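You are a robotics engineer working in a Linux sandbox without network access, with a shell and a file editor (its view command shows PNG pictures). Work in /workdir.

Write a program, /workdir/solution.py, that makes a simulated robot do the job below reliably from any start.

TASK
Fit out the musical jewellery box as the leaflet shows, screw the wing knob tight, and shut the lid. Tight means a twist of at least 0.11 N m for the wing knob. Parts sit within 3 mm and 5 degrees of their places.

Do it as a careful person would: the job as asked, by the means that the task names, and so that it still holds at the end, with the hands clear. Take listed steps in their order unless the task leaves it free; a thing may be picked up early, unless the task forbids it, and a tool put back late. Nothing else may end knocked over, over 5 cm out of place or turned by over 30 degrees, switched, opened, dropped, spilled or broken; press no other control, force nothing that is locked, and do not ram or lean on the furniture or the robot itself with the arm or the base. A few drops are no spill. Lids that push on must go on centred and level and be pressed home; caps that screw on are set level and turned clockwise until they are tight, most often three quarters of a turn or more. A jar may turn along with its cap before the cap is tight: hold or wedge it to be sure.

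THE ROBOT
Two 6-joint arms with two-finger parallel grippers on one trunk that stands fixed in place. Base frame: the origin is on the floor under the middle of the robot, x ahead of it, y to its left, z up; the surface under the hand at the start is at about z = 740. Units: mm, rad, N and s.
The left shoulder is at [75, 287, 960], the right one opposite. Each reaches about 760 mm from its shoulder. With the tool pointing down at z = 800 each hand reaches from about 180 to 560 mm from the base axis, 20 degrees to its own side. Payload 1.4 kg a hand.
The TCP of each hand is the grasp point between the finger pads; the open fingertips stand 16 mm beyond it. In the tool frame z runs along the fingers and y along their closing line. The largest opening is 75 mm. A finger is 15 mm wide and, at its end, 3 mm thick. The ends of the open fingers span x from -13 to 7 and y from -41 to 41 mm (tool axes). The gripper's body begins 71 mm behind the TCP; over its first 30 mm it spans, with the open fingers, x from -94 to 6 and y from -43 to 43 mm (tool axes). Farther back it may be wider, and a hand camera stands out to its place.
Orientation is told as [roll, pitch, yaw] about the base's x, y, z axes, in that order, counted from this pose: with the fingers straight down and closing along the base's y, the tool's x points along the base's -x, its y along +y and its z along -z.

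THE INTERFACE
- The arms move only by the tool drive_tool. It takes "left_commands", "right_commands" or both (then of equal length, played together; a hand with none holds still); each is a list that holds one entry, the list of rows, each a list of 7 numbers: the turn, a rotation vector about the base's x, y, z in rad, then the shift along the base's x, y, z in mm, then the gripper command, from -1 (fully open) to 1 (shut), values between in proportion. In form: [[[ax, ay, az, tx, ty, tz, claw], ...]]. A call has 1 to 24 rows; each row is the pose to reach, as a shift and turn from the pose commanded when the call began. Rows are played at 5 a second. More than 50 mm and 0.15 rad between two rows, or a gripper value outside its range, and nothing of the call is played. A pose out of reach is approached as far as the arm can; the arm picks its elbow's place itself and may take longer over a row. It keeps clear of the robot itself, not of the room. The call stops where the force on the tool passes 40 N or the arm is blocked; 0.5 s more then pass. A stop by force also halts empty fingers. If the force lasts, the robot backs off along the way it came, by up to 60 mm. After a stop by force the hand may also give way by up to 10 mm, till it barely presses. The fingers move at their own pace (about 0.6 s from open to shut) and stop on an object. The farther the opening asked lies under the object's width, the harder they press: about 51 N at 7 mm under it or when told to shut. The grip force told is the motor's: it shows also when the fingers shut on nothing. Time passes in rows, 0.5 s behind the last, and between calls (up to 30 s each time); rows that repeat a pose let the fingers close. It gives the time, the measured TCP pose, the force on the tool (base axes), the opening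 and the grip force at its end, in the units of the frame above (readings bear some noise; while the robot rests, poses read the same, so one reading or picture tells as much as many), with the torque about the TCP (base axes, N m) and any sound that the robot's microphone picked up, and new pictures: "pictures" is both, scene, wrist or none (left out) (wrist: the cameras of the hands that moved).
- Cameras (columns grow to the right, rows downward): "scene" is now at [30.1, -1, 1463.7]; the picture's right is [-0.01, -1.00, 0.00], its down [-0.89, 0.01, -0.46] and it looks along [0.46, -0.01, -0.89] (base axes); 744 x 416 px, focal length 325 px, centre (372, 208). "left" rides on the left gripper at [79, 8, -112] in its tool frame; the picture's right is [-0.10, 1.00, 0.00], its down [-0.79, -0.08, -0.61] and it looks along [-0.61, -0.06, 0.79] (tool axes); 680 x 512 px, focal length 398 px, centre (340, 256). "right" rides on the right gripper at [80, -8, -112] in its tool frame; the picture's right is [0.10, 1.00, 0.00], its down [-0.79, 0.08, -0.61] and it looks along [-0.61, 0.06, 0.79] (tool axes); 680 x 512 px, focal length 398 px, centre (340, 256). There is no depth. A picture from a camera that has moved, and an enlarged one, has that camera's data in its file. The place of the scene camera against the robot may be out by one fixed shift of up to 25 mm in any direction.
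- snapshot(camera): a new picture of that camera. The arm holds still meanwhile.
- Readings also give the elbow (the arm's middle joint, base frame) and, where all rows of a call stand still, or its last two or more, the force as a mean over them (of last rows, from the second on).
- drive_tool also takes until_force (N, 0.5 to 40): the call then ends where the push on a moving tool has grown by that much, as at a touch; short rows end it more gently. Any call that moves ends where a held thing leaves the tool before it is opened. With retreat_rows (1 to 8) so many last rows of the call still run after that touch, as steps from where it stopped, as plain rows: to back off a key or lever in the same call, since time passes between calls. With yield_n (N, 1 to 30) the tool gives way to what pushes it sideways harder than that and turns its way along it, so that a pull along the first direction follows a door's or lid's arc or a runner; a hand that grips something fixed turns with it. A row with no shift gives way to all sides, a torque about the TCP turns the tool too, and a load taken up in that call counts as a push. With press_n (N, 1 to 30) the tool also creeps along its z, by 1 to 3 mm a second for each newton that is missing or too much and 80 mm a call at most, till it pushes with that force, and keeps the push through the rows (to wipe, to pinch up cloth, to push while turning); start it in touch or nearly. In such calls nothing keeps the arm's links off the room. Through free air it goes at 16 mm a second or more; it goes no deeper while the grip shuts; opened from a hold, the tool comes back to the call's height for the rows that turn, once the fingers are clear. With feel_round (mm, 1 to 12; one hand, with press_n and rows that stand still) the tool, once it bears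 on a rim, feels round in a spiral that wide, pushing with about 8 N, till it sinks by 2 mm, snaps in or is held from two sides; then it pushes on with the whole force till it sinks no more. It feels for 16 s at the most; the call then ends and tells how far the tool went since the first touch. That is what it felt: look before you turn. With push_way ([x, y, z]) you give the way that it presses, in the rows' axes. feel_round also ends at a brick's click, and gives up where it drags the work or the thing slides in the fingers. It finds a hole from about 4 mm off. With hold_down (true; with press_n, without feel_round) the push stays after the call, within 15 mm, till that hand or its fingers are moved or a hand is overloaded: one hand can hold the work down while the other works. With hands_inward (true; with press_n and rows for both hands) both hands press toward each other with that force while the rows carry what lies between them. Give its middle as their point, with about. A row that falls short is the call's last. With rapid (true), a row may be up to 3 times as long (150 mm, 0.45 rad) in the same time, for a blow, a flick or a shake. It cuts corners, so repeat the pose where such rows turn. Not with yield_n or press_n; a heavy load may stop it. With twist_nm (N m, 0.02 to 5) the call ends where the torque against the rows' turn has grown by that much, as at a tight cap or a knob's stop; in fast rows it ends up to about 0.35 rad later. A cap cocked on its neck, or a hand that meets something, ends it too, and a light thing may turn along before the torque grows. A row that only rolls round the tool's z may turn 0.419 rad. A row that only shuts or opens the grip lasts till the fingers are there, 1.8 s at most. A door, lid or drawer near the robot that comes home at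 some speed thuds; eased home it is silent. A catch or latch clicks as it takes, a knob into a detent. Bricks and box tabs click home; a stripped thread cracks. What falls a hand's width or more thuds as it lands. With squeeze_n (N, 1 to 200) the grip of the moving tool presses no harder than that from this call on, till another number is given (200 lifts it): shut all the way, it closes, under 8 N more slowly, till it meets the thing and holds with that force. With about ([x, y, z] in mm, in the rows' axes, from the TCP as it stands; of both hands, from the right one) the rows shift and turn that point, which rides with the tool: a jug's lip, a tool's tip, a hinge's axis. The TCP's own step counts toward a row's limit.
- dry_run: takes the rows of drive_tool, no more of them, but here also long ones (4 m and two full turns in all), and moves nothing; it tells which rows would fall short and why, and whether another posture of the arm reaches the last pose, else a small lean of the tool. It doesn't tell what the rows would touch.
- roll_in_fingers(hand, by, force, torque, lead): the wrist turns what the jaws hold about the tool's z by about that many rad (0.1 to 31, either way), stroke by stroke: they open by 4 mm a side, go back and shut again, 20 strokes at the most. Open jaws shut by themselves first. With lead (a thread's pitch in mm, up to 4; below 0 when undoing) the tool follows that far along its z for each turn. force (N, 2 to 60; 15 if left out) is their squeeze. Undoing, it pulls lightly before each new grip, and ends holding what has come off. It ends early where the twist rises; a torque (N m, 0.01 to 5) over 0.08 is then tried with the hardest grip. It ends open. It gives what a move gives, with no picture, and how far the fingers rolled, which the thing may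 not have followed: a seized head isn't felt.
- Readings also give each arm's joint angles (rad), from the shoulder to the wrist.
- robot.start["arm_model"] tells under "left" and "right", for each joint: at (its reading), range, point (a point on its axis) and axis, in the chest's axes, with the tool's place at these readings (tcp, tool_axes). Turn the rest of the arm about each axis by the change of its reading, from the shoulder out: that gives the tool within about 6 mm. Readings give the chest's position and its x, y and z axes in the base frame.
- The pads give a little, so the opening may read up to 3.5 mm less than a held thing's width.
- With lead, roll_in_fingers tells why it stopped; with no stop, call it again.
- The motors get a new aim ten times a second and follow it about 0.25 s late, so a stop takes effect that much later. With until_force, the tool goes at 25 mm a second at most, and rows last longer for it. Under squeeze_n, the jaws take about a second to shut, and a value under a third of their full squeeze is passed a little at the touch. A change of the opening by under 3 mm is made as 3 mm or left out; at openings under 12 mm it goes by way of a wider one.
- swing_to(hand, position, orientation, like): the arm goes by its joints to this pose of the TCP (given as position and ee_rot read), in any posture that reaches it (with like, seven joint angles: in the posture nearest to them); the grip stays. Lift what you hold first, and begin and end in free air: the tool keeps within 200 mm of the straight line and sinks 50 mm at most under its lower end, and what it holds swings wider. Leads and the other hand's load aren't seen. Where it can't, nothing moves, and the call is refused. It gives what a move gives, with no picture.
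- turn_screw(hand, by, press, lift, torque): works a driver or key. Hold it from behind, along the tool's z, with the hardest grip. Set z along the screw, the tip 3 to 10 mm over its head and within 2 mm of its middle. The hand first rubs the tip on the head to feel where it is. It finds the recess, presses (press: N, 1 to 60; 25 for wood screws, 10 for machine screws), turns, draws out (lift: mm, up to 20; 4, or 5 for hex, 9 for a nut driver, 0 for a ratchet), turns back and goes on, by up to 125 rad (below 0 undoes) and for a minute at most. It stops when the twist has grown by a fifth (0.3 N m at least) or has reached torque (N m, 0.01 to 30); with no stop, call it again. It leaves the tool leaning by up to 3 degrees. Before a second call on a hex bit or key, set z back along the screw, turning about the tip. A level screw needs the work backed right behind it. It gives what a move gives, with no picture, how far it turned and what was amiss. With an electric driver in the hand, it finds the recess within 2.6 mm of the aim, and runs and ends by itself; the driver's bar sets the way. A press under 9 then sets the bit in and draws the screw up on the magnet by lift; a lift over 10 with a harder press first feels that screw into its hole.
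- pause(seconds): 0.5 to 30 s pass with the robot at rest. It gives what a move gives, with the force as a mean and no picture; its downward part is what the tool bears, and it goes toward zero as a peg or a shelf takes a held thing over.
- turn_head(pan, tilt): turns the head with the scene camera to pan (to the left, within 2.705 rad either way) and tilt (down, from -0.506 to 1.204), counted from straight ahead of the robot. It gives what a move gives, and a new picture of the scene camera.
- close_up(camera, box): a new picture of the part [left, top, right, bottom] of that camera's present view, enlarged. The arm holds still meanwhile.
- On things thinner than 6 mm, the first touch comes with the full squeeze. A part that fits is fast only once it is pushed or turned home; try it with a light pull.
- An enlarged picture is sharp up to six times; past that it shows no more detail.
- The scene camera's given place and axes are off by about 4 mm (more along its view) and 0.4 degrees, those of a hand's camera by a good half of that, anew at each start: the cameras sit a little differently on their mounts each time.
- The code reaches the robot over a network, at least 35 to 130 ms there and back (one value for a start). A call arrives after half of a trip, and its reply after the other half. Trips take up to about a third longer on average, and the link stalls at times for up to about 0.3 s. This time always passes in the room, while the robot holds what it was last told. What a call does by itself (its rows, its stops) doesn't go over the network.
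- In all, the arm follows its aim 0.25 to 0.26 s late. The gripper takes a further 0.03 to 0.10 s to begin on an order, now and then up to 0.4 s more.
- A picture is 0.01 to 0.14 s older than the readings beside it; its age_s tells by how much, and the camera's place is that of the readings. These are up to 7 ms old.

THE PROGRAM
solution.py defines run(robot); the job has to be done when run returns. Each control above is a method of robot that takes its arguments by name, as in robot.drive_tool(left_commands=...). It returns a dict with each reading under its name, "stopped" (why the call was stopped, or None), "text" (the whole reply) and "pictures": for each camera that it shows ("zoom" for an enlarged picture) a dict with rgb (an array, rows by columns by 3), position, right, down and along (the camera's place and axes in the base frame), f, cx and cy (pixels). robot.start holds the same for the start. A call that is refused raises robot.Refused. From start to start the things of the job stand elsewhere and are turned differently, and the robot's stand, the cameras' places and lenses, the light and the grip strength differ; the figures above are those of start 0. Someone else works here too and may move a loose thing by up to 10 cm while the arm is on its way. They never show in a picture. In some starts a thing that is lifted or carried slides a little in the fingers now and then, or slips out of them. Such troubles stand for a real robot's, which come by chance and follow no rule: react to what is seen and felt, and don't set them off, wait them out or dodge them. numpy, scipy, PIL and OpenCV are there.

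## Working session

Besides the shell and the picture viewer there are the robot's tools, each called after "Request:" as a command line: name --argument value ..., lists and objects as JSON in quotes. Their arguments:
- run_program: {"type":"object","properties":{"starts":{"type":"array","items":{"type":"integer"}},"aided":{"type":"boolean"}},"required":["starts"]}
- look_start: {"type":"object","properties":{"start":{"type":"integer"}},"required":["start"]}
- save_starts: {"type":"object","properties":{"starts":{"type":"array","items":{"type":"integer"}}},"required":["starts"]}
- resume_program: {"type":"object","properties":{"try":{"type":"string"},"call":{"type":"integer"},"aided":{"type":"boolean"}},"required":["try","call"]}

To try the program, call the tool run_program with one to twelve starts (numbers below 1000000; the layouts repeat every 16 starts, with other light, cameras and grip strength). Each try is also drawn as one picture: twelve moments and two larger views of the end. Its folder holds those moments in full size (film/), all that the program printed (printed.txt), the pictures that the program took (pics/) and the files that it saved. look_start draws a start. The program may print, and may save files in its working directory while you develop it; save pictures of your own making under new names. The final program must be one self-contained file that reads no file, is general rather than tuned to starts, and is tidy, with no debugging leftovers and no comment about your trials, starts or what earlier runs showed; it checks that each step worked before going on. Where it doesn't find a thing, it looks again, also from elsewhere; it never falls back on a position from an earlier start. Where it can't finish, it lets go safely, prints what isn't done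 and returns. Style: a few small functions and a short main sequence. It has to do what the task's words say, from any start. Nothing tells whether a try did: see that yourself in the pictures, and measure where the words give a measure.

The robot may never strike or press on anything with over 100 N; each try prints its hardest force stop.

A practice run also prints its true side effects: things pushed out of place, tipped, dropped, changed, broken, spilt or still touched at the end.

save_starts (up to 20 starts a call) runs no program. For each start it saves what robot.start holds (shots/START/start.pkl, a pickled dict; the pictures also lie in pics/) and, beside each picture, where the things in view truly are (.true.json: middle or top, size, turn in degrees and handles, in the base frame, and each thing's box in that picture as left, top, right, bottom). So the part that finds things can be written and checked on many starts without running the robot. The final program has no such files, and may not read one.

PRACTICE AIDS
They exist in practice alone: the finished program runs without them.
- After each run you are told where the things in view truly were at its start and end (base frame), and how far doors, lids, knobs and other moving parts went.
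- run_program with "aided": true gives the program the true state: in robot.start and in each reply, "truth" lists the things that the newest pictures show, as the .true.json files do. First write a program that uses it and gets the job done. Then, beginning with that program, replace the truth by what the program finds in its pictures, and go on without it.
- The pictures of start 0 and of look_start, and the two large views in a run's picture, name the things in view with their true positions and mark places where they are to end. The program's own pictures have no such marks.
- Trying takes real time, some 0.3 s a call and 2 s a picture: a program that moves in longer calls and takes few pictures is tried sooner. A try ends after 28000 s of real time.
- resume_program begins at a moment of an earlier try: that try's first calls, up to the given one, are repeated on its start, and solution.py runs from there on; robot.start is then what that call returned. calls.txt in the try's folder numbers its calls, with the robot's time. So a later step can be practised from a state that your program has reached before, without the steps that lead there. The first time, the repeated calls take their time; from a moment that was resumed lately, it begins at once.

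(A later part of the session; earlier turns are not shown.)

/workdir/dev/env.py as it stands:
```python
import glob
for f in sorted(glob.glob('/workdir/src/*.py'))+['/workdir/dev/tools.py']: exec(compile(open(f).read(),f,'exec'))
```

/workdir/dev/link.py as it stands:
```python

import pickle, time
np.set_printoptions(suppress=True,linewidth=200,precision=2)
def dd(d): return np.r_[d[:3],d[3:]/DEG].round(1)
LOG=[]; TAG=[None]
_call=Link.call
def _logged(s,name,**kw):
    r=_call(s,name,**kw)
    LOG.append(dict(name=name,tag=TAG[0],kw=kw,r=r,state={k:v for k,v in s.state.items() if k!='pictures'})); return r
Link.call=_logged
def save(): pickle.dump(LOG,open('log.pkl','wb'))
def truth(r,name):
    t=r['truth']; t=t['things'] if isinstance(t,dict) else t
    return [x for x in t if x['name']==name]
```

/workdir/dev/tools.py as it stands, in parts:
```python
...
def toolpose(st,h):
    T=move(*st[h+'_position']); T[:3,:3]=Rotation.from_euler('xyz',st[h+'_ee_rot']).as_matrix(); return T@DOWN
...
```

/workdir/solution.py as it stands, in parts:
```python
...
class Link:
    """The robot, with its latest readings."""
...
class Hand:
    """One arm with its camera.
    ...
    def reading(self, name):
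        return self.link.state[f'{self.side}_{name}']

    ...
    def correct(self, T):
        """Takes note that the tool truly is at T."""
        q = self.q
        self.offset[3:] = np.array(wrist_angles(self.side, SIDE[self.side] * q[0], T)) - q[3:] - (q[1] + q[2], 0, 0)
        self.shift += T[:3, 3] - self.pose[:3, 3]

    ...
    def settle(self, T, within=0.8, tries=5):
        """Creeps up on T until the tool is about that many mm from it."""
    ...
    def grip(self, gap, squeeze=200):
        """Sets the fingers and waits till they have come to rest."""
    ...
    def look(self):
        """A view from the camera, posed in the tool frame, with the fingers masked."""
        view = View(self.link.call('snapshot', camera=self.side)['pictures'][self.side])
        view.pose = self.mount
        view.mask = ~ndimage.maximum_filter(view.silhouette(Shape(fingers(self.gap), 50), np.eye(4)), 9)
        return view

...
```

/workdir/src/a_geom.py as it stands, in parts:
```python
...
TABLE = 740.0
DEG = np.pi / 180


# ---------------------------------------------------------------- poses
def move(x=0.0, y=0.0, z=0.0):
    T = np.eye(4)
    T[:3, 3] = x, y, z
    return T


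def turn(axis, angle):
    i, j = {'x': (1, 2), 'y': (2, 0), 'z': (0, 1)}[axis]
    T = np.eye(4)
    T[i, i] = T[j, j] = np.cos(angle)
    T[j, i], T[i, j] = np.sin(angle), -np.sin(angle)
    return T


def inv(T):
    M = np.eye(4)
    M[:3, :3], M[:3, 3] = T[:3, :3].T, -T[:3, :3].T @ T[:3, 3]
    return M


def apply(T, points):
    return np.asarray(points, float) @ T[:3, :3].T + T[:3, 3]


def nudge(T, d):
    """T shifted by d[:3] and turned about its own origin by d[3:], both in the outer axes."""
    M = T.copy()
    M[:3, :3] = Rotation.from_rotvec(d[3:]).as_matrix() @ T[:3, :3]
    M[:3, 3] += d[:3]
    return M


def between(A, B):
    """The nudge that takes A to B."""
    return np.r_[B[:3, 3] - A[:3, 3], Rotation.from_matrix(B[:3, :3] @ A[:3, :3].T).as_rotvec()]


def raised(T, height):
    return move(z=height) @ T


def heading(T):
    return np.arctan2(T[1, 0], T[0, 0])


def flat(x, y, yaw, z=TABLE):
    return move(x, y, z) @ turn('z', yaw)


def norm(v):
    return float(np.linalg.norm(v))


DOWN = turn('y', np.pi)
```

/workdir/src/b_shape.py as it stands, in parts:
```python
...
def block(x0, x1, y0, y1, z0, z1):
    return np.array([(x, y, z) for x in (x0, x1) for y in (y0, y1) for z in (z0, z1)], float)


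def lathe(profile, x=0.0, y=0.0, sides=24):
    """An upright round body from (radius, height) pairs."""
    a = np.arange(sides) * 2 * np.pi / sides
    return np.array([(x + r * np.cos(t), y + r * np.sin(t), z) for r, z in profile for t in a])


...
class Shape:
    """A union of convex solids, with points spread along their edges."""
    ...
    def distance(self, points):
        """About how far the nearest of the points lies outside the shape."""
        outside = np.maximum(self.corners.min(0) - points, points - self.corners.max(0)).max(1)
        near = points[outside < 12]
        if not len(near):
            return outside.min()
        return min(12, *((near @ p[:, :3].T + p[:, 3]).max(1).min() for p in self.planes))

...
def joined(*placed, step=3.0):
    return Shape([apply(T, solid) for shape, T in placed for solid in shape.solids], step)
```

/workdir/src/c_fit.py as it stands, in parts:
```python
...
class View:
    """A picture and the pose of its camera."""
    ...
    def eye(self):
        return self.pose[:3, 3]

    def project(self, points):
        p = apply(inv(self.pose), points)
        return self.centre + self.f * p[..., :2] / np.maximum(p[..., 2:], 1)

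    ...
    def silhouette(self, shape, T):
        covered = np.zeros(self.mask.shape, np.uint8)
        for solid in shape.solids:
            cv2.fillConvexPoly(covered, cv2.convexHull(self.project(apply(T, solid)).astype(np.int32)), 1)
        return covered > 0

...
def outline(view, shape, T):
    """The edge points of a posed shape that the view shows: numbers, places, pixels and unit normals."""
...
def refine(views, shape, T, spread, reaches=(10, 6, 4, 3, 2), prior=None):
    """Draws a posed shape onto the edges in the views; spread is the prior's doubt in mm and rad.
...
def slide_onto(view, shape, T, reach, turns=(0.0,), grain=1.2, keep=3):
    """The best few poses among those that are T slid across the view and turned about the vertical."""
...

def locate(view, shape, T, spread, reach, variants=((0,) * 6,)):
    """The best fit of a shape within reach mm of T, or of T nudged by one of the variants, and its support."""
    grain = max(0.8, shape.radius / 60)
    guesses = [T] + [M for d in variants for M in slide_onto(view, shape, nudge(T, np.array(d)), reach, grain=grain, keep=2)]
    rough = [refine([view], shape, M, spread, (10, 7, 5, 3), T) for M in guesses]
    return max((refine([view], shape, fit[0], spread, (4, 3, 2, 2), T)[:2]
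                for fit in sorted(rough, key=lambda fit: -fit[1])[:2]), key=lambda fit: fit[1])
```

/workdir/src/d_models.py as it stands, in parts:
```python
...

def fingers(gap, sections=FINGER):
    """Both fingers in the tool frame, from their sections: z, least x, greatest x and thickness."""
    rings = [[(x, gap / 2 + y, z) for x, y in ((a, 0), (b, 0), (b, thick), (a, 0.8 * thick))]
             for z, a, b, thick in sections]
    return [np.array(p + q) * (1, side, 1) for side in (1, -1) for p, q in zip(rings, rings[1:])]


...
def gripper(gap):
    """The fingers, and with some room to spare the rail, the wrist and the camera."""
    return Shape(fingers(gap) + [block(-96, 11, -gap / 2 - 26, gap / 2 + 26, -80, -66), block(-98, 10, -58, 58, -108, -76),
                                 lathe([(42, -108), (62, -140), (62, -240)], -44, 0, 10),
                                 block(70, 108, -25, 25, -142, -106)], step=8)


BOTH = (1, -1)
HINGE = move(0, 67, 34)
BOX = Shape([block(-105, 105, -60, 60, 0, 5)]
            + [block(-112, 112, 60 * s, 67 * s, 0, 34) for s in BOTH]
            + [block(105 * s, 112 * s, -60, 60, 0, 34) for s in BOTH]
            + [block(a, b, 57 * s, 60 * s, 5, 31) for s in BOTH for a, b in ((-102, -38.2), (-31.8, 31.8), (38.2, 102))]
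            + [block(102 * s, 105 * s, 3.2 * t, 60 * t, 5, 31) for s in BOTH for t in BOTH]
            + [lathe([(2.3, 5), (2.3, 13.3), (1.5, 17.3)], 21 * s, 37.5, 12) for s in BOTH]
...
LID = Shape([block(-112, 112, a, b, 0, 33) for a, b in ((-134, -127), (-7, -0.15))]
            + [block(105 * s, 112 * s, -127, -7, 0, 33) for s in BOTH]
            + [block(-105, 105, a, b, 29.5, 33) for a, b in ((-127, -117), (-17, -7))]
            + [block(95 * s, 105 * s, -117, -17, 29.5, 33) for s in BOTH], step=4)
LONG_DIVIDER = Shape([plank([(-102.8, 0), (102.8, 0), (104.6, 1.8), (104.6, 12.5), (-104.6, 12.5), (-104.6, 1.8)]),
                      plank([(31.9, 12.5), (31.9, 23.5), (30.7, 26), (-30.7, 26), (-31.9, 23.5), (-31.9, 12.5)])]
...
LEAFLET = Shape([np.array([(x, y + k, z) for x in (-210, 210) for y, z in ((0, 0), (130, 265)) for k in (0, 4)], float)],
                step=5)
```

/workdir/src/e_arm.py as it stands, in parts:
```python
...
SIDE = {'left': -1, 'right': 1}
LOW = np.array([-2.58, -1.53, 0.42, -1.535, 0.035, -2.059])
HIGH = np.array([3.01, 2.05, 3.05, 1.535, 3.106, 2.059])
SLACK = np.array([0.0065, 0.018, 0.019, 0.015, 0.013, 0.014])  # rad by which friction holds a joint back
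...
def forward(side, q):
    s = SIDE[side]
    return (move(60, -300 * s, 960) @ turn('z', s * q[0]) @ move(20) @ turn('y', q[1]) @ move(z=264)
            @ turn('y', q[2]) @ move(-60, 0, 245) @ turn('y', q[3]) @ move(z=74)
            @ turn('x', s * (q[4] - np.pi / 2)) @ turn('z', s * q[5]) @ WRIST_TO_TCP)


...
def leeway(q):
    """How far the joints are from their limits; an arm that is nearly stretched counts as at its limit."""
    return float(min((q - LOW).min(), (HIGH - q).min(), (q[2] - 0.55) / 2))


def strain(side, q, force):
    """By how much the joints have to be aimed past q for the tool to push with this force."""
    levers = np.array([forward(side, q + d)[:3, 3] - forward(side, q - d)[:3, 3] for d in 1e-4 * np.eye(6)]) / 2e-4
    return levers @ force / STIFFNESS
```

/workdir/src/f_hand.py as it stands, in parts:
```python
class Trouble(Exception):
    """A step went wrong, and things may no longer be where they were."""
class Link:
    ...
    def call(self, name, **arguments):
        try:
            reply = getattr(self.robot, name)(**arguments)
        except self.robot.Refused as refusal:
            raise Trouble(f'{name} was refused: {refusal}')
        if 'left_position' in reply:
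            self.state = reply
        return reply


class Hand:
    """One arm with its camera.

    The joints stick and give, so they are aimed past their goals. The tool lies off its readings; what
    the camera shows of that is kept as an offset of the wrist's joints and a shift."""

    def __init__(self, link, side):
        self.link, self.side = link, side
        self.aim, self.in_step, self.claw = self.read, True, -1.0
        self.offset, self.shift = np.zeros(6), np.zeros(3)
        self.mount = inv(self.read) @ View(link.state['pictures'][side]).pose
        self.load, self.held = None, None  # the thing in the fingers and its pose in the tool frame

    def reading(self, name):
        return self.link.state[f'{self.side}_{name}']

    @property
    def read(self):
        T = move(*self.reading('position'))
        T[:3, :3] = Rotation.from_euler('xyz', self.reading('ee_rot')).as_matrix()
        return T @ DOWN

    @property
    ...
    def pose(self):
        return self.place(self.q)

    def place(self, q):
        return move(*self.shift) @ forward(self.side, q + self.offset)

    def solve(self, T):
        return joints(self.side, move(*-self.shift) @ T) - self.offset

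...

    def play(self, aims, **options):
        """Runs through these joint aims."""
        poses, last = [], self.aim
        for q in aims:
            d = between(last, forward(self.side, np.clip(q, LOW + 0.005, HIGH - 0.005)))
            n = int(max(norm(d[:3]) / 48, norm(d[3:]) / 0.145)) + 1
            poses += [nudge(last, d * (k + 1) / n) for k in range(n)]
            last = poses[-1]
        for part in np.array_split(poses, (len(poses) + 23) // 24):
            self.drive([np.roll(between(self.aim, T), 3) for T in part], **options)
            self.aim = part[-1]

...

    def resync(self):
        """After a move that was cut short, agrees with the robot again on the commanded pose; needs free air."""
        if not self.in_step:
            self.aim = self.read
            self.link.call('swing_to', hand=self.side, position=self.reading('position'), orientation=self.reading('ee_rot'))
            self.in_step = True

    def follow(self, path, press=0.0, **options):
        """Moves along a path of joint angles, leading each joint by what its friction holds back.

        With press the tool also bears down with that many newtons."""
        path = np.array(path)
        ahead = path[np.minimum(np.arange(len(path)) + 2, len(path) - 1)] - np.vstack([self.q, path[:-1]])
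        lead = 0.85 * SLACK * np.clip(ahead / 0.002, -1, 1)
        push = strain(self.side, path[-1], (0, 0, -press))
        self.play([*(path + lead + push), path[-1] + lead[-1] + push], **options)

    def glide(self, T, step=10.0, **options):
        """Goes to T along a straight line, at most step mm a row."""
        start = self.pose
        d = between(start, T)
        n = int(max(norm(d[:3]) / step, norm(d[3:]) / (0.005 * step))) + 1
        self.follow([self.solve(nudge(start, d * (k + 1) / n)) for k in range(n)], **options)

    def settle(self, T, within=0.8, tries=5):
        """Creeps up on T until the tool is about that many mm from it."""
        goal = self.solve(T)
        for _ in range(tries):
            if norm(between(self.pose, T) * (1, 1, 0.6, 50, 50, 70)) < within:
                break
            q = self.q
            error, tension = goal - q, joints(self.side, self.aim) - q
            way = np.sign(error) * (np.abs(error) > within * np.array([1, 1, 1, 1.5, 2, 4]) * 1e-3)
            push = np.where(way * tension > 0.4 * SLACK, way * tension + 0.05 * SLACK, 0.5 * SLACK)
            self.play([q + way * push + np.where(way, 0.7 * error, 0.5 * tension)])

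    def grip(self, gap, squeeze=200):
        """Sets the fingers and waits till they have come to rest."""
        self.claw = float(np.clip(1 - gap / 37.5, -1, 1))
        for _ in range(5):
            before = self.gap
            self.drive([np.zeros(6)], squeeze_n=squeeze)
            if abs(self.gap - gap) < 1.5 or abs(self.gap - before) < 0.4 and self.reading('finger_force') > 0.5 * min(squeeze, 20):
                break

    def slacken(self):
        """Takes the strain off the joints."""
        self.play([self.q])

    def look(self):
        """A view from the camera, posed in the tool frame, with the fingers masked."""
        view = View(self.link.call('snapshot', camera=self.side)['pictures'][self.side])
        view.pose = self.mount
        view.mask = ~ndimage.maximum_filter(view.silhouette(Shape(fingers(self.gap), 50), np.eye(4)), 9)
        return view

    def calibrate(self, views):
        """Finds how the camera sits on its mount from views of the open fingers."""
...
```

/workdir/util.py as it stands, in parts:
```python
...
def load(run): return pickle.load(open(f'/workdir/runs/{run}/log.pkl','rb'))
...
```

View /tmp/a.png

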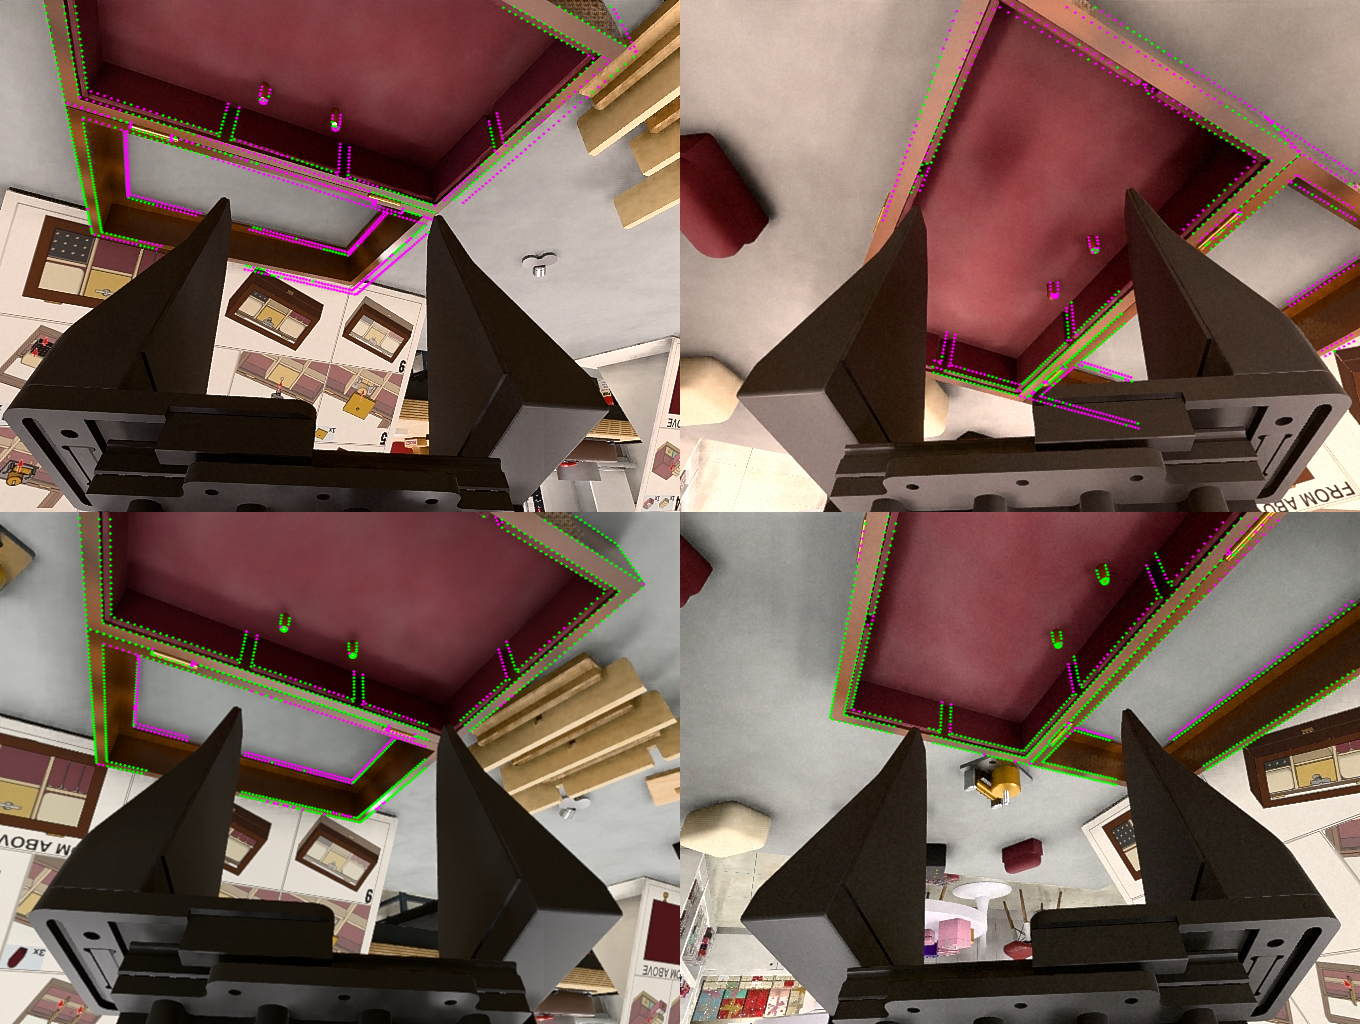

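```bash
cd /workdir; python3 - <<'E'
s=open('src/c_fit.py').read()
a=s.index('def locate')
s=s[:a]+'''def locate(view, shape, T, spread, reach, variants=((0,) * 6,)):
    """The best fit of a shape within reach mm of T, or of T nudged by one of the variants, and its support."""
    def best(guesses):
        rough = sorted((refine([view], shape, M, spread, (9, 6, 4), T) for M in guesses), key=lambda fit: -fit[1])
        return max((refine([view], shape, M, spread, (4, 3, 2, 2), T) for M, _, _ in rough[:3]), key=lambda fit: fit[1])

    grain = max(0.8, shape.radius / 60)
    starts = [nudge(T, np.array(d)) for d in variants]
    fit = best([T] + [M for start in starts for M in slide_onto(view, shape, start, reach, grain=grain, keep=2)])
    for _ in range(3):
        rival = best(neighbours(view, shape, fit[0], fit[2])) if fit[1] else fit
        if rival[1] < fit[1] + 0.01:
            break
        fit = rival
    return fit[:2]


def neighbours(view, shape, T, information):
    """Poses that put the outline some pixels away, since a fit may have caught on an edge next to the right one."""
    _, points, uv, normal = outline(view, shape, T)
    units = np.array([1, 1, 1, *[1 / shape.radius] * 3])
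    for way in np.linalg.eigh(information * units * units[:, None])[1].T * units:
        moved = view.project(apply(nudge(T, way) @ inv(T), points)) - uv
        size = min(7 / (np.sqrt(np.mean((moved * normal).sum(1) ** 2)) + 1e-6), 0.1 * shape.radius + 2)
        yield from (nudge(T, sign * size * way) for sign in BOTH)
'''
open('src/c_fit.py','w').write(s)
s=open('src/d_models.py').read().replace("BOTH = (1, -1)\n","")
open('src/d_models.py','w').write(s)
s=open('src/a_geom.py').read().replace("DEG = np.pi / 180\n","DEG = np.pi / 180\nBOTH = (1, -1)\n")
open('src/a_geom.py','w').write(s)
s=open('src/f_hand.py').read()
s=s.replace("view.silhouette(Shape(fingers(self.gap), 50), np.eye(4)), 9)","view.silhouette(Shape(fingers(self.gap) + [RAIL], 50), np.eye(4)), 9)")
open('src/f_hand.py','w').write(s)
s=open('src/d_models.py').read().replace("\n\ndef fingers","RAIL = block(-94, 4, -58, 58, -80, -66)\n\n\ndef fingers",1).replace("21.6))\nRAIL","21.6))\nRAIL")
open('src/d_models.py','w').write(s)
E
sed -n 1,12p src/d_models.py
cat > /tmp/b.py <<'E'
exec(open('/workdir/dev/env.py').read())
ALL=pickle.load(open('dev/layouts.pkl','rb'))
V=[]
for run in [f'012_start{s}' for s in range(100,108)]+['016_start1','016_start9','015_start13','015_start26']:
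    b=[t for t in ALL[int(run.split('start')[1])%16] if t['name']=='jewellery box'][0]; B=flat(*b['centre'][:2],b['yaw']*DEG)
    L=load(run); S=[e for e in L if e['name']=='snapshot' and e['kw']['camera']!='scene' and not (e['tag'] or '').startswith('park')]
    for e in (S if run[:3]=='012' else (S[1],S[3])):
        h=e['kw']['camera']; v=View(e['r']['pictures'][h]); v.mask=~ndimage.maximum_filter(v.silhouette(Shape(fingers(75)+[RAIL],50),toolpose(e['state'],h)),21)
        V.append((run,h,v,B))
out=[]
for run,h,v,B in V:
    t=time.time(); T,s=locate(v,BOX,B,(20,20,20,.06,.06,.06),40,[(0,0,z,0,0,w) for z in (-12,12) for w in (-.07,0,.07)]); print(run,h,dd(between(B,T)),'%.2f %.1fs'%(s,time.time()-t))
    out.append((run,h,v,B,T,s))
pickle.dump([(r,h,dict(rgb=v.rgb,f=v.f,cx=v.centre[0]+.5,cy=v.centre[1]+.5,position=v.eye,right=v.pose[:3,0],down=v.pose[:3,1],along=v.pose[:3,2]),v.mask,B,T,s) for r,h,v,B,T,s in out],open('/tmp/boxviews.pkl','wb'))
v=V[-1][2]; a=v.rgb.copy(); a[~v.mask]//=3; a[~v.mask,2]=120; Image.fromarray(a).save('/tmp/a.png')
E
python3 /tmp/b.py
```

```text
# ---------------------------------------------------------------- the gripper and the kit

FINGER = ((15.7, -5.9, 6.2, 2.68), (-14.1, -27.6, 8.5, 6.1), (-51.3, -51.3, 8.5, 21.5), (-69, -64, 8.5, 21.6))
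RAIL = block(-94, 4, -58, 58, -80, -66)


def fingers(gap, sections=FINGER):
    """Both fingers in the tool frame, from their sections: z, least x, greatest x and thickness."""
    rings = [[(x, gap / 2 + y, z) for x, y in ((a, 0), (b, 0), (b, thick), (a, 0.8 * thick))]
             for z, a, b, thick in sections]
012_start100 left [  4.56 -14.94   3.28  -3.09  -0.98  -2.02] 0.73 0.7s
012_start100 left [ -1.6  -12.92   3.33  -3.53  -0.69  -2.43] 0.74 0.9s
012_start100 left [ 3.98 -7.94  6.15 -3.38 -1.32 -1.98] 0.69 0.9s
012_start100 right [-1.71  9.57 10.51  2.42 -0.71 -2.25] 0.66 0.6s
012_start100 right [-1.58  4.53 12.74  2.66 -0.64 -2.23] 0.66 0.9s
012_start100 right [-4.08  6.93 11.53  2.85 -0.89 -1.95] 0.67 0.6s
012_start101 left [ 4.84 -3.09  8.63  0.36 -2.28  0.53] 0.74 0.6s
012_start101 left [ 2.47 -7.06 10.65  0.09 -2.37 -0.69] 0.68 1.0s
012_start101 left [ 1.7  -1.7   6.4   0.75 -2.13 -0.14] 0.67 0.9s
012_start101 right [ -6.97 -11.47  -1.53  -1.89   3.14   0.6 ] 0.71 0.7s
012_start101 right [-5.65 -8.63 -3.23 -1.42  3.29  0.41] 0.72 1.1s
012_start101 right [-2.54 -9.63 -2.69 -1.75  3.24  0.83] 0.72 0.9s
012_start102 left [-4.92 -3.53 -2.12 -0.46  1.24  1.21] 0.72 0.5s
012_start102 left [-5.47  1.47 -1.87 -0.01  1.2   1.05] 0.74 0.9s
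012_start102 left [ 0.19 -1.75 -0.17  0.09  1.14  1.47] 0.72 0.6s
012_start102 right [ 2.9  -4.28 -0.2  -1.08  0.06 -0.8 ] 0.69 0.6s
012_start102 right [-4.88 -5.55  6.1  -1.08  1.36 -0.68] 0.47 0.7s
012_start102 right [ 3.65  0.22  1.2  -1.11 -0.26 -0.57] 0.68 1.0s
012_start103 left [-6.35  2.73 -1.14  0.1   1.87  4.54] 0.75 0.7s
012_start103 left [-5.7   6.67  0.46  1.18  1.    4.09] 0.72 1.3s
012_start103 left [-0.14  4.13 -0.09  0.58  1.54  4.54] 0.74 1.4s
012_start103 right [ 4.67 -1.97 -3.51 -2.04 -0.28 -0.24] 0.64 0.6s
012_start103 right [ 4.3  -4.59 -4.9  -2.13 -0.2   0.14] 0.64 0.7s
012_start103 right [ 0.57  0.33 -1.19 -2.07 -0.93  0.5 ] 0.69 0.7s
012_start104 left [-3.76  7.67 -0.98  0.57  2.7   1.97] 0.78 0.6s
012_start104 left [-12.97  28.46  -1.47   0.65   2.65   1.82] 0.46 0.7s
012_start104 left [ 2.92  7.77 -0.77  0.46  2.61  2.22] 0.74 1.3s
012_start104 right [-1.11 -7.36  4.62 -2.15  0.94 -3.94] 0.73 0.7s
012_start104 right [ 5.33 -5.62  1.9  -2.04  1.07 -4.28] 0.73 1.3s
012_start104 right [-3.15 -6.69  4.42 -2.03  0.7  -3.7 ] 0.72 0.6s
012_start105 left [-7.46  2.97 -1.29 -0.35  2.41  2.53] 0.77 0.8s
012_start105 left [-4.03  5.56  0.45  0.21  1.98  2.48] 0.73 0.6s
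012_start105 left [-3.67  2.23  2.39 -0.28  2.4   2.88] 0.71 0.9s
012_start105 right [ 3.84  7.82  2.   -0.01 -1.53  2.86] 0.69 0.7s
012_start105 right [ 3.28  9.82 11.23  1.19 -1.5   2.7 ] 0.45 0.6s
012_start105 right [-0.43 10.96  3.61  0.58 -1.62  3.01] 0.67 0.6s
012_start106 left [-7.64  4.53  7.01 -0.46  1.37  2.45] 0.70 0.6s
012_start106 left [-2.6   5.13  7.5  -0.35  1.23  2.27] 0.72 0.6s
012_start106 left [-4.64 -0.59  7.57 -0.68  1.15  2.7 ] 0.70 0.7s
012_start106 right [-3.39  1.46 -0.12 -0.12 -0.26 -2.67] 0.71 0.6s
012_start106 right [ 0.05  3.9  -0.81  0.18 -0.19 -2.97] 0.72 0.9s
012_start106 right [-2.83  0.63  0.51  0.38 -1.15 -2.49] 0.70 0.9s
012_start107 left [  4.13 -12.09   6.58  -2.1   -2.24  -1.27] 0.74 0.6s
012_start107 left [  1.68 -12.98   9.62  -2.31  -2.38  -1.44] 0.70 1.1s
012_start107 left [ 0.59 -9.19  8.35 -2.24 -2.16 -1.43] 0.68 0.6s
012_start107 right [ 5.09  8.06  3.83  0.85 -1.17 -0.68] 0.71 0.9s
012_start107 right [ 4.24  2.73  3.88  0.99 -1.34 -0.92] 0.71 0.9s
012_start107 right [ 1.47 12.17  5.37  0.99 -1.6  -0.61] 0.75 0.6s
016_start1 right [  0.66 -14.25  -3.01  -2.91   2.97   4.29] 0.75 1.1s
016_start1 left [  1.52 -21.6   10.97  -3.87   0.57   0.41] 0.56 0.9s
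016_start9 right [ 3.18  4.98  0.53 -0.35 -1.44  2.34] 0.71 0.6s
016_start9 left [-5.32  2.48  1.9  -0.25  2.19  2.57] 0.75 0.6s
015_start13 left [ -5.76 -16.02   3.24  -2.98  -1.06   0.19] 0.74 0.8s
015_start13 right [ 5.55 13.59  5.98  2.8   0.03 -4.54] 0.61 0.8s
015_start26 left [-4.79 -3.04 -0.96 -0.85  1.74  2.09] 0.74 0.8s
015_start26 right [ 1.28  2.57  1.14  1.06  0.43 -2.47] 0.58 0.6s
```

View /tmp/a.png

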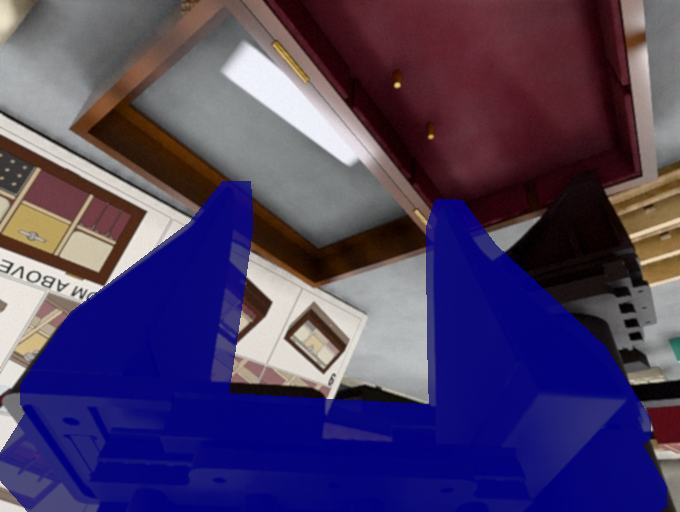

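```bash
cd /workdir; cat > /tmp/b.py <<'E'
exec(open('/workdir/dev/env.py').read())
D=pickle.load(open('/tmp/boxviews.pkl','rb')); G=[]
for r,h,p,m,B,T,s in D:
    v=View(p); v.mask=m
    if s>.62: G.append((r,v,T))
def build(a=95,b=117,c=17,d=29.5,e=33,y0=-134,y1=-127,y2=-7,y3=-.15,w=112,wi=105,z=0,ang=180):
    L=([block(-w,w,p,q,z,e) for p,q in ((y0,y1),(y2,y3))]+[block(wi*s,w*s,y1,y2,z,e) for s in BOTH]
       +[block(-wi,wi,p,q,d,e) for p,q in ((y1,-b),(-c,y2))]+[block(a*s,wi*s,-b,-c,d,e) for s in BOTH])
    return BOX.solids+[apply(HINGE@turn('x',-ang*DEG),x) for x in L]
par=dict(a=95,b=117,c=17,d=29.5,e=33,y0=-134,y1=-127,y2=-7,y3=-.15,w=112,wi=105,z=0,ang=180)
g=[[[v],T] for r,v,T in G[::3]]
par=calibrate(build,par,['a','b','c','d','e','y0','y1','y2','ang'],g,rounds=(5,4,3,2),step=4)
rng=np.random.default_rng(0); bad=0; t=time.time(); n=0
for r,v,T in G:
    for k in range(2):
        T0=nudge(T,rng.normal(size=6)*(4,4,2,.012,.012,.02)); M,s=locate(v,BOX,T0,(8,8,8,.03,.03,.03),12); n+=1
        d=between(T,M)
        if norm(d*(1,1,1,60,60,100))>.7: bad+=1; print(r,dd(d),'%.2f'%s,dd(between(T,T0)))
print(bad,n,(time.time()-t)/n)
E
python3 /tmp/b.py
```

```text
{'a': 95.21, 'b': 118.1, 'c': 17.97, 'd': 29.64, 'e': 29.64, 'y0': -134.94, 'y1': -128.03, 'y2': -7.66, 'y3': -0.15, 'w': 112.0, 'wi': 105.0, 'z': 0.0, 'ang': 179.97} rms 0.02
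012_start100 [ 6.78  6.26 -0.36 -1.54 -0.01  0.14] 0.43 [ 6.33  5.28  1.27 -1.52  0.04  0.78]
012_start101 [-1.18  6.6  -0.07  0.02 -0.04 -0.03] 0.60 [ 0.2   8.01  0.38 -0.44 -0.26 -1.25]
2 100 0.440780611038208
```

```bash
cd /workdir; python3 - <<'E'
s=open('src/d_models.py').read()
a=s.index('LID = '); b=s.index('LONG_DIVIDER =')
s=s[:a]+'''LID = Shape([block(-112, 112, a, b, 0, 33) for a, b in ((-134.45, -127.55), (-7.3, -0.45))]
            + [block(105 * s, 112 * s, -127.55, -7.3, 0, 33) for s in BOTH]
            + [block(-105, 105, a, b, 29.6, 29.7) for a, b in ((-127.55, -117.6), (-17.5, -7.3))]
            + [block(95.2 * s, 105 * s, -117.6, -17.5, 29.6, 29.7) for s in BOTH], step=4)
OPEN_BOX = joined((BOX, move()), (LID, HINGE @ turn('x', -np.pi)))
'''+s[b:]
s=s.replace("HINGE = move(0, 67, 34)","HINGE = move(0, 67.45, 34)").replace("block(70, 108, -25, 25, -142, -106)","block(0, 108, -25, 25, -142, -106)")
s+='''STAND = Shape([block(-200, 146, -385, 385, 885, 915)] + [lathe([(50, 915), (50, 1020)], 60, 300 * s, 12) for s in BOTH],
              step=15)
'''
open('src/d_models.py','w').write(s)
s=open('src/c_fit.py').read()
s=s.replace('''        size = min(7 / (np.sqrt(np.mean((moved * normal).sum(1) ** 2)) + 1e-6), 0.1 * shape.radius + 2)
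        yield from (nudge(T, sign * size * way) for sign in BOTH)''','''        size = min(1 / (np.sqrt(np.mean((moved * normal).sum(1) ** 2)) + 1e-6), 0.012 * shape.radius + 0.2)
        yield from (nudge(T, pixels * size * way) for pixels in (-12, -5, 5, 12))''')
open('src/c_fit.py','w').write(s)

s=open('src/f_hand.py').read()
a=s.index("    def play"); b=s.index("    def resync")
s=s[:a]+s[b:]
a=s.index("    def follow"); b=s.index("    def glide")
s=s[:a]+'''    def lead(self, path, force=(0, 0, 0)):
        """The aims for a path of joint angles: ahead by what friction holds back, and strained to push with force."""
        path = np.array(path)
        ahead = path[np.minimum(np.arange(len(path)) + 2, len(path) - 1)] - np.vstack([self.q, path[:-1]])
        aims = path + 0.85 * SLACK * np.clip(ahead / 0.002, -1, 1) + [strain(self.side, q, force) for q in path]
        return [*aims, aims[-1]]

    def follow(self, path, press=0.0):
        self.link.play({self: self.lead(path, (0, 0, -press))})

'''+s[b:]
s=s.replace("def glide(self, T, step=10.0, **options)","def glide(self, T, step=10.0, press=0.0)").replace("for k in range(n)], **options)","for k in range(n)], press)")
s=s.replace("self.play([q + way * push + np.where(way, 0.7 * error, 0.5 * tension)])","self.link.play({self: [q + way * push + np.where(way, 0.7 * error, 0.5 * tension)]})")
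s=s.replace("self.drive([np.zeros(6)], squeeze_n=squeeze)","self.link.drive({self: [self.aim]}, squeeze_n=squeeze)").replace("self.play([self.q])","self.link.play({self: [self.q]})")
s=s.replace('''        return reply

''','''        return reply

    def drive(self, moves, **options):
        """One call that takes each of these hands through its list of commanded poses."""
        rows = {f'{hand.side}_commands': [[[*np.roll(between(hand.aim, T), 3).tolist(), hand.claw] for T in poses]]
                for hand, poses in moves.items()}
        reply = self.call('drive_tool', **rows, **options)
        fault = reply['stopped'] or next((reply[key] for key in reply if 'out of reach' in key), None)
        for hand, poses in moves.items():
            hand.aim, hand.in_step = (hand.read, False) if fault else (poses[-1], hand.in_step)
        if fault:
            raise Trouble(f'a move was cut short: {fault}')

    def play(self, moves):
        """Takes each of these hands through its list of joint aims, all in step."""
        rows = [[hand.aim for hand in moves]]
        for aims in zip(*moves.values()):
            steps = [(last, between(last, forward(hand.side, np.clip(q, LOW + 0.005, HIGH - 0.005))))
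                     for hand, last, q in zip(moves, rows[-1], aims)]
            n = int(max(max(norm(d[:3]) / 48, norm(d[3:]) / 0.145) for _, d in steps)) + 1
            rows += [[nudge(last, d * (k + 1) / n) for last, d in steps] for k in range(n)]
        for part in np.array_split(rows[1:], (len(rows) + 22) // 24):
            self.drive(dict(zip(moves, part.swapaxes(0, 1))))

''',1)
open('src/f_hand.py','w').write(s)
E
cat > src/h_plan.py <<'E'


# ---------------------------------------------------------------- planning

LIFT = 65.0  # how high things are raised to be carried
PAD = move(z=10)  # the point between the pads that takes hold, in the tool frame


def tilt(T):
    """The angle between the tool and straight down."""
    return np.arccos(np.clip(-T[2, 2], -1, 1))


def clearance(T, gap, obstacles):
    """About how near the gripper at T comes to the table and the obstacles, up to 12 mm."""
    hand = gripper(round(gap))
    least = min(12, apply(T, hand.corners)[:, 2].min() - TABLE)
    for shape, pose in obstacles:
        M = inv(pose) @ T
        least = min(least, shape.distance(apply(M, hand.points)), hand.distance(apply(inv(M), shape.points)))
    return least


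def effort(hand, T, heights=(0, LIFT)):
    """How awkward it is for the hand to work at these heights over T; infinite where it can't."""
    room = min(leeway(hand.solve(raised(T, height))) for height in heights)
    return (0.1 / room) ** 2 + (tilt(T) / 0.6) ** 2 if room > 0.05 else np.inf


def route(hand, T, obstacles):
    """A path of joint angles to T that keeps up and, by bowing in, clear of the obstacles."""
    corners = gripper(round(hand.gap)).corners
    if hand.load:
        corners = np.vstack([corners, apply(hand.held, hand.load.shape.corners)])
    start, goal = hand.q, hand.solve(T)
    floor = min(TABLE + LIFT + 10, *(apply(M, corners)[:, 2].min() for M in (hand.pose, T)))
    n = int(max(np.abs(goal - start) / (0.075, 0.07, 0.07, 0.1, 0.1, 0.11))) + 3
    shares = [0.6 * t + 0.4 * t * t * (3 - 2 * t) for t in np.arange(1, n + 1) / n]
    for inward, upward in ((0, 0), (0, 40), (50, 0), (-50, 40), (110, 20), (-100, 90), (170, 60)):
        path = []
        for share in shares:
            q, bow = start + (goal - start) * share, np.sin(np.pi * share)
            M = hand.place(q)
            M = move(*apply(turn('z', SIDE[hand.side] * q[0]), (-inward * bow, 0, upward * bow))) @ M
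            path.append(hand.solve(raised(M, max(0, floor - apply(M, corners)[:, 2].min()))))
        if all(clearance(hand.place(np.clip(q, LOW, HIGH)), hand.gap, obstacles) > min(10, 40 * (1 - share), 40 * share) - 1
               for q, share in zip(path, shares)):
            return path
    raise Trouble(f'there is no free way for the {hand.side} hand')
E
cat > src/k_lid.py <<'E'


# ---------------------------------------------------------------- the lid

def lid_at(box, angle):
    return box @ HINGE @ turn('x', -angle)


def lid_track(hand, box, way, radius, obstacles):
    """The cost and the poses, from open to shut, for shut fingertips that follow one side of the lid."""
    def tool(angle, lean):
        swing, slant, roll = lean
        T = flat(0, 0, heading(box) + swing, 0) @ turn('y', -slant) @ turn('z', roll) @ DOWN
        tips = apply(T, [(x, y, 15.7) for x in (-6, 6) for y in (-2.7, 2.7)])
        spot = apply(lid_at(box, angle), (112 * way, -radius, 16))
        return move(*spot - tips.mean(0) + way * box[:3, 0] * np.ptp(tips @ box[:3, 0]) / 2) @ T

    def cost(angle, lean):
        T = tool(angle, lean)
        awkward = effort(hand, T, (0, 50) if angle in (0, np.pi) else (0,)) + 3 * (1 + way * T[:3, 2] @ box[:3, 0]) ** 2
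        lid = [(BOX, box), (LID, lid_at(box, angle))]
        free = awkward < np.inf and clearance(T, 0, obstacles) > 4 and clearance(T @ move(z=-15), 0, lid) > 3.5
        return awkward if free else np.inf

    leans = [np.array(lean) * DEG + (np.pi / 2 * (1 + way), 0, 0)
             for lean in product(range(-60, 61, 20), (25, 38, 50), range(-90, 91, 45))]
    firsts, lasts = (sorted(((cost(angle, lean), lean) for lean in leans), key=lambda item: item[0])[:6]
                     for angle in (np.pi, 0))
    pairs = [(a + b + norm(first - last) ** 2, first, last) for a, first in firsts for b, last in lasts if a + b < np.inf]
    for total, first, last in sorted(pairs, key=lambda item: item[0]):
        if all(cost(np.pi * (1 - t), first + (last - first) * t) < np.inf for t in np.arange(1, 8) / 8):
            return total, [tool(np.pi * (1 - t), first + (last - first) * t) for t in np.linspace(0, 1, 41)]
    return np.inf, None
E
cat > /tmp/l.py <<'E'
exec(open('/workdir/dev/env.py').read())
ALL=pickle.load(open('dev/layouts.pkl','rb'))
class FH(Hand):
    def __init__(s,side): s.side=side; s.offset=np.zeros(6); s.shift=np.zeros(3)
for k in range(16):
    b=[t for t in ALL[k] if t['name']=='jewellery box'][0]; B=flat(*b['centre'][:2],b['yaw']*DEG); t=time.time()
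    ob=[(STAND,move()),(LEAFLET,flat(B[0,3]+215,B[1,3],-np.pi/2))]
    out=[]
    for r in (100,75,50):
        res=[lid_track(FH(h),B,w,r,ob) for h,w in (('left',-1),('right',1))]
        out.append(' '.join('%.1f(%d,%d)'%(c,tilt(p[0])/DEG,tilt(p[-1])/DEG) if p else '-' for c,p in res))
    print(k,' | '.join(out),'%.0fs'%(time.time()-t))
E
python3 /tmp/l.py
```

```text
0 4.0(38,25) 3.8(38,25) | 4.0(38,25) 4.1(25,25) | 3.6(38,25) 3.6(38,25) 1s
1 3.5(38,25) 3.5(38,25) | 3.4(38,25) 3.4(25,25) | 3.4(38,25) 3.3(25,25) 1s
2 3.6(38,25) 3.7(38,25) | 3.6(38,25) 3.7(38,25) | 3.4(25,25) 3.5(25,25) 1s
3 3.4(38,25) 3.5(38,25) | 3.3(38,25) 3.3(25,25) | 3.3(38,25) 3.2(25,25) 1s
4 4.7(50,25) 7.1(50,38) | 4.3(50,25) 4.8(50,38) | 4.1(38,25) 4.6(38,38) 1s
5 3.2(25,25) 3.5(38,25) | 3.3(25,25) 3.4(25,25) | 3.2(25,25) 3.3(25,25) 1s
6 - 3.1(25,25) | - 3.1(25,25) | - 3.1(25,25) 1s
7 3.6(38,25) 4.0(38,25) | 3.5(38,25) 4.2(38,25) | 3.4(25,25) 3.6(38,25) 1s
8 4.2(25,38) 3.9(38,25) | 4.0(25,38) 4.0(25,25) | 3.9(25,25) 3.3(25,25) 1s
9 3.5(38,25) 3.6(38,25) | 3.4(38,25) 3.5(25,25) | 3.4(38,25) 3.4(25,25) 1s
10 3.5(38,25) 3.3(25,25) | 3.3(25,25) 3.1(25,25) | 3.3(25,25) 3.1(25,25) 1s
11 4.9(50,25) 4.4(38,25) | 5.7(50,38) 4.0(38,25) | 4.2(38,38) 4.0(38,25) 1s
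12 4.7(50,25) 4.0(38,25) | 4.4(50,25) 4.0(38,25) | 3.8(38,38) 3.8(25,25) 1s
13 3.1(25,25) 3.3(25,25) | 3.2(25,25) 3.1(25,25) | 3.2(25,25) 3.1(25,25) 1s
14 3.5(38,25) 4.7(50,25) | 3.4(38,25) 4.7(50,25) | 3.4(38,25) 4.1(38,25) 1s
15 4.9(50,25) 4.8(50,25) | 4.7(50,38) 4.7(50,25) | 4.2(38,38) 4.2(38,25) 1s
```

```bash
cd /workdir; sed -i 's|clearance(T @ move(z=-15), 0, lid) > 3.5|clearance(move(*6 * way * box[:3, 0]) @ T, 0, lid) > 4.5|' src/k_lid.py
cat > dev/e10.py <<'E'
def run(robot):
    L=Link(robot)
    try:
        H={s:Hand(L,s) for s in ('left','right')}
        b=truth(robot.start,'jewellery box')[0]; B=flat(*b['centre'][:2],b['yaw']*DEG)
        ob=[(STAND,move()),(LEAFLET,flat(B[0,3]+215,B[1,3],-np.pi/2))]
        def go(a,T): a.follow(route(a,T,ob))
        def align(a,reach,var=((0,)*6,)):
            v=a.look(); v.pose=a.pose@a.mount; t=time.time()
            T,s=locate(v,OPEN_BOX,B,(20,20,20,.06,.06,.06),reach,var); print('box',dd(between(B,T)),'%.2f %.1fs'%(s,time.time()-t))
            if s>.5: a.correct(B@inv(T)@a.pose)
        park=lambda h: flat(180,-520*SIDE[h],-0.9*SIDE[h],980)@turn('y',-.45)@DOWN
        for h in H: go(H[h],park(h))
        for h,a in H.items():
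            out=np.arctan2(B[1,3]+300*SIDE[h],B[0,3]-60)
            go(a,flat(B[0,3],B[1,3],out,900)@move(-70)@turn('y',-.2)@DOWN)
            a.calibrate([View(robot.start['pictures'][h]),a.look()])
            align(a,40,[(0,0,z,0,0,w) for z in (-12,12) for w in (-.07,0,.07)])
            go(a,park(h))
        def show(k):
            r=L.call('snapshot',camera='scene')
            print(k,[a.reading('contact_force') for a in H.values()],[apply(inv(lid_at(B,k*DEG))@a.pose,(0,0,15.7)) for a in H.values()],L.state.get('sound'),[t['now'] for t in truth(r,'jewellery box glass lid')],[(t['centre'],t['yaw'],t['tilt']) for t in truth(r,'jewellery box')])
        W={H['left']:-1,H['right']:1}; X=B[:3,0]
        R=90; tr={a:lid_track(a,B,w,R,ob)[1] for a,w in W.items()}
        for a,w in W.items():
            a.grip(0); T=move(*14*w*X)@tr[a][0]; go(a,raised(T,50)); align(a,12); a.glide(T); a.settle(T,2)
        show(180)
        F=7
        L.play({a:[a.lead([a.solve(tr[a][0])],-w*X*f)[0] for f in (0,0,1,2,3,4,5,6,F)] for a,w in W.items()}); show(180)
        for i in range(0,40,10):
            L.play({a:a.lead([a.solve(T) for T in tr[a][i+1:i+11]],-w*X*F) for a,w in W.items()}); show(180-(i+10)*4.5)
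        L.play({a:[a.q+strain(a.side,a.q,-w*X*f) for f in (4,2,0)] for a,w in W.items()}); show(0)
        for a,w in W.items():
            a.glide(move(*20*w*X)@a.pose); a.glide(raised(a.pose,50))
        show(0); go(H['left'],park('left')); a=H['right']
        T=B@move(60,-60,67)@turn('z',np.pi/2)@turn('y',-.2)@DOWN@move(z=-16); go(a,raised(T,30))
        for f in (0,5,12,20):
            a.glide(T,5,f); r=L.call('snapshot',camera='scene'); print(f,a.reading('contact_force'),dd(between(T,a.pose)),L.state.get('sound'),[t['now'] for t in truth(r,'jewellery box glass lid')])
        a.glide(raised(T,30))
        T=B@move(130,-55,20)@turn('z',np.pi/2)@DOWN@move(z=-16); go(a,raised(T,70)); a.glide(T); a.glide(move(*-110*X)@T); a.glide(raised(a.pose,90)); show(0)
    finally: save()
E
cat src/*.py dev/link.py dev/e10.py > solution.py
```

```text
(no output)
```

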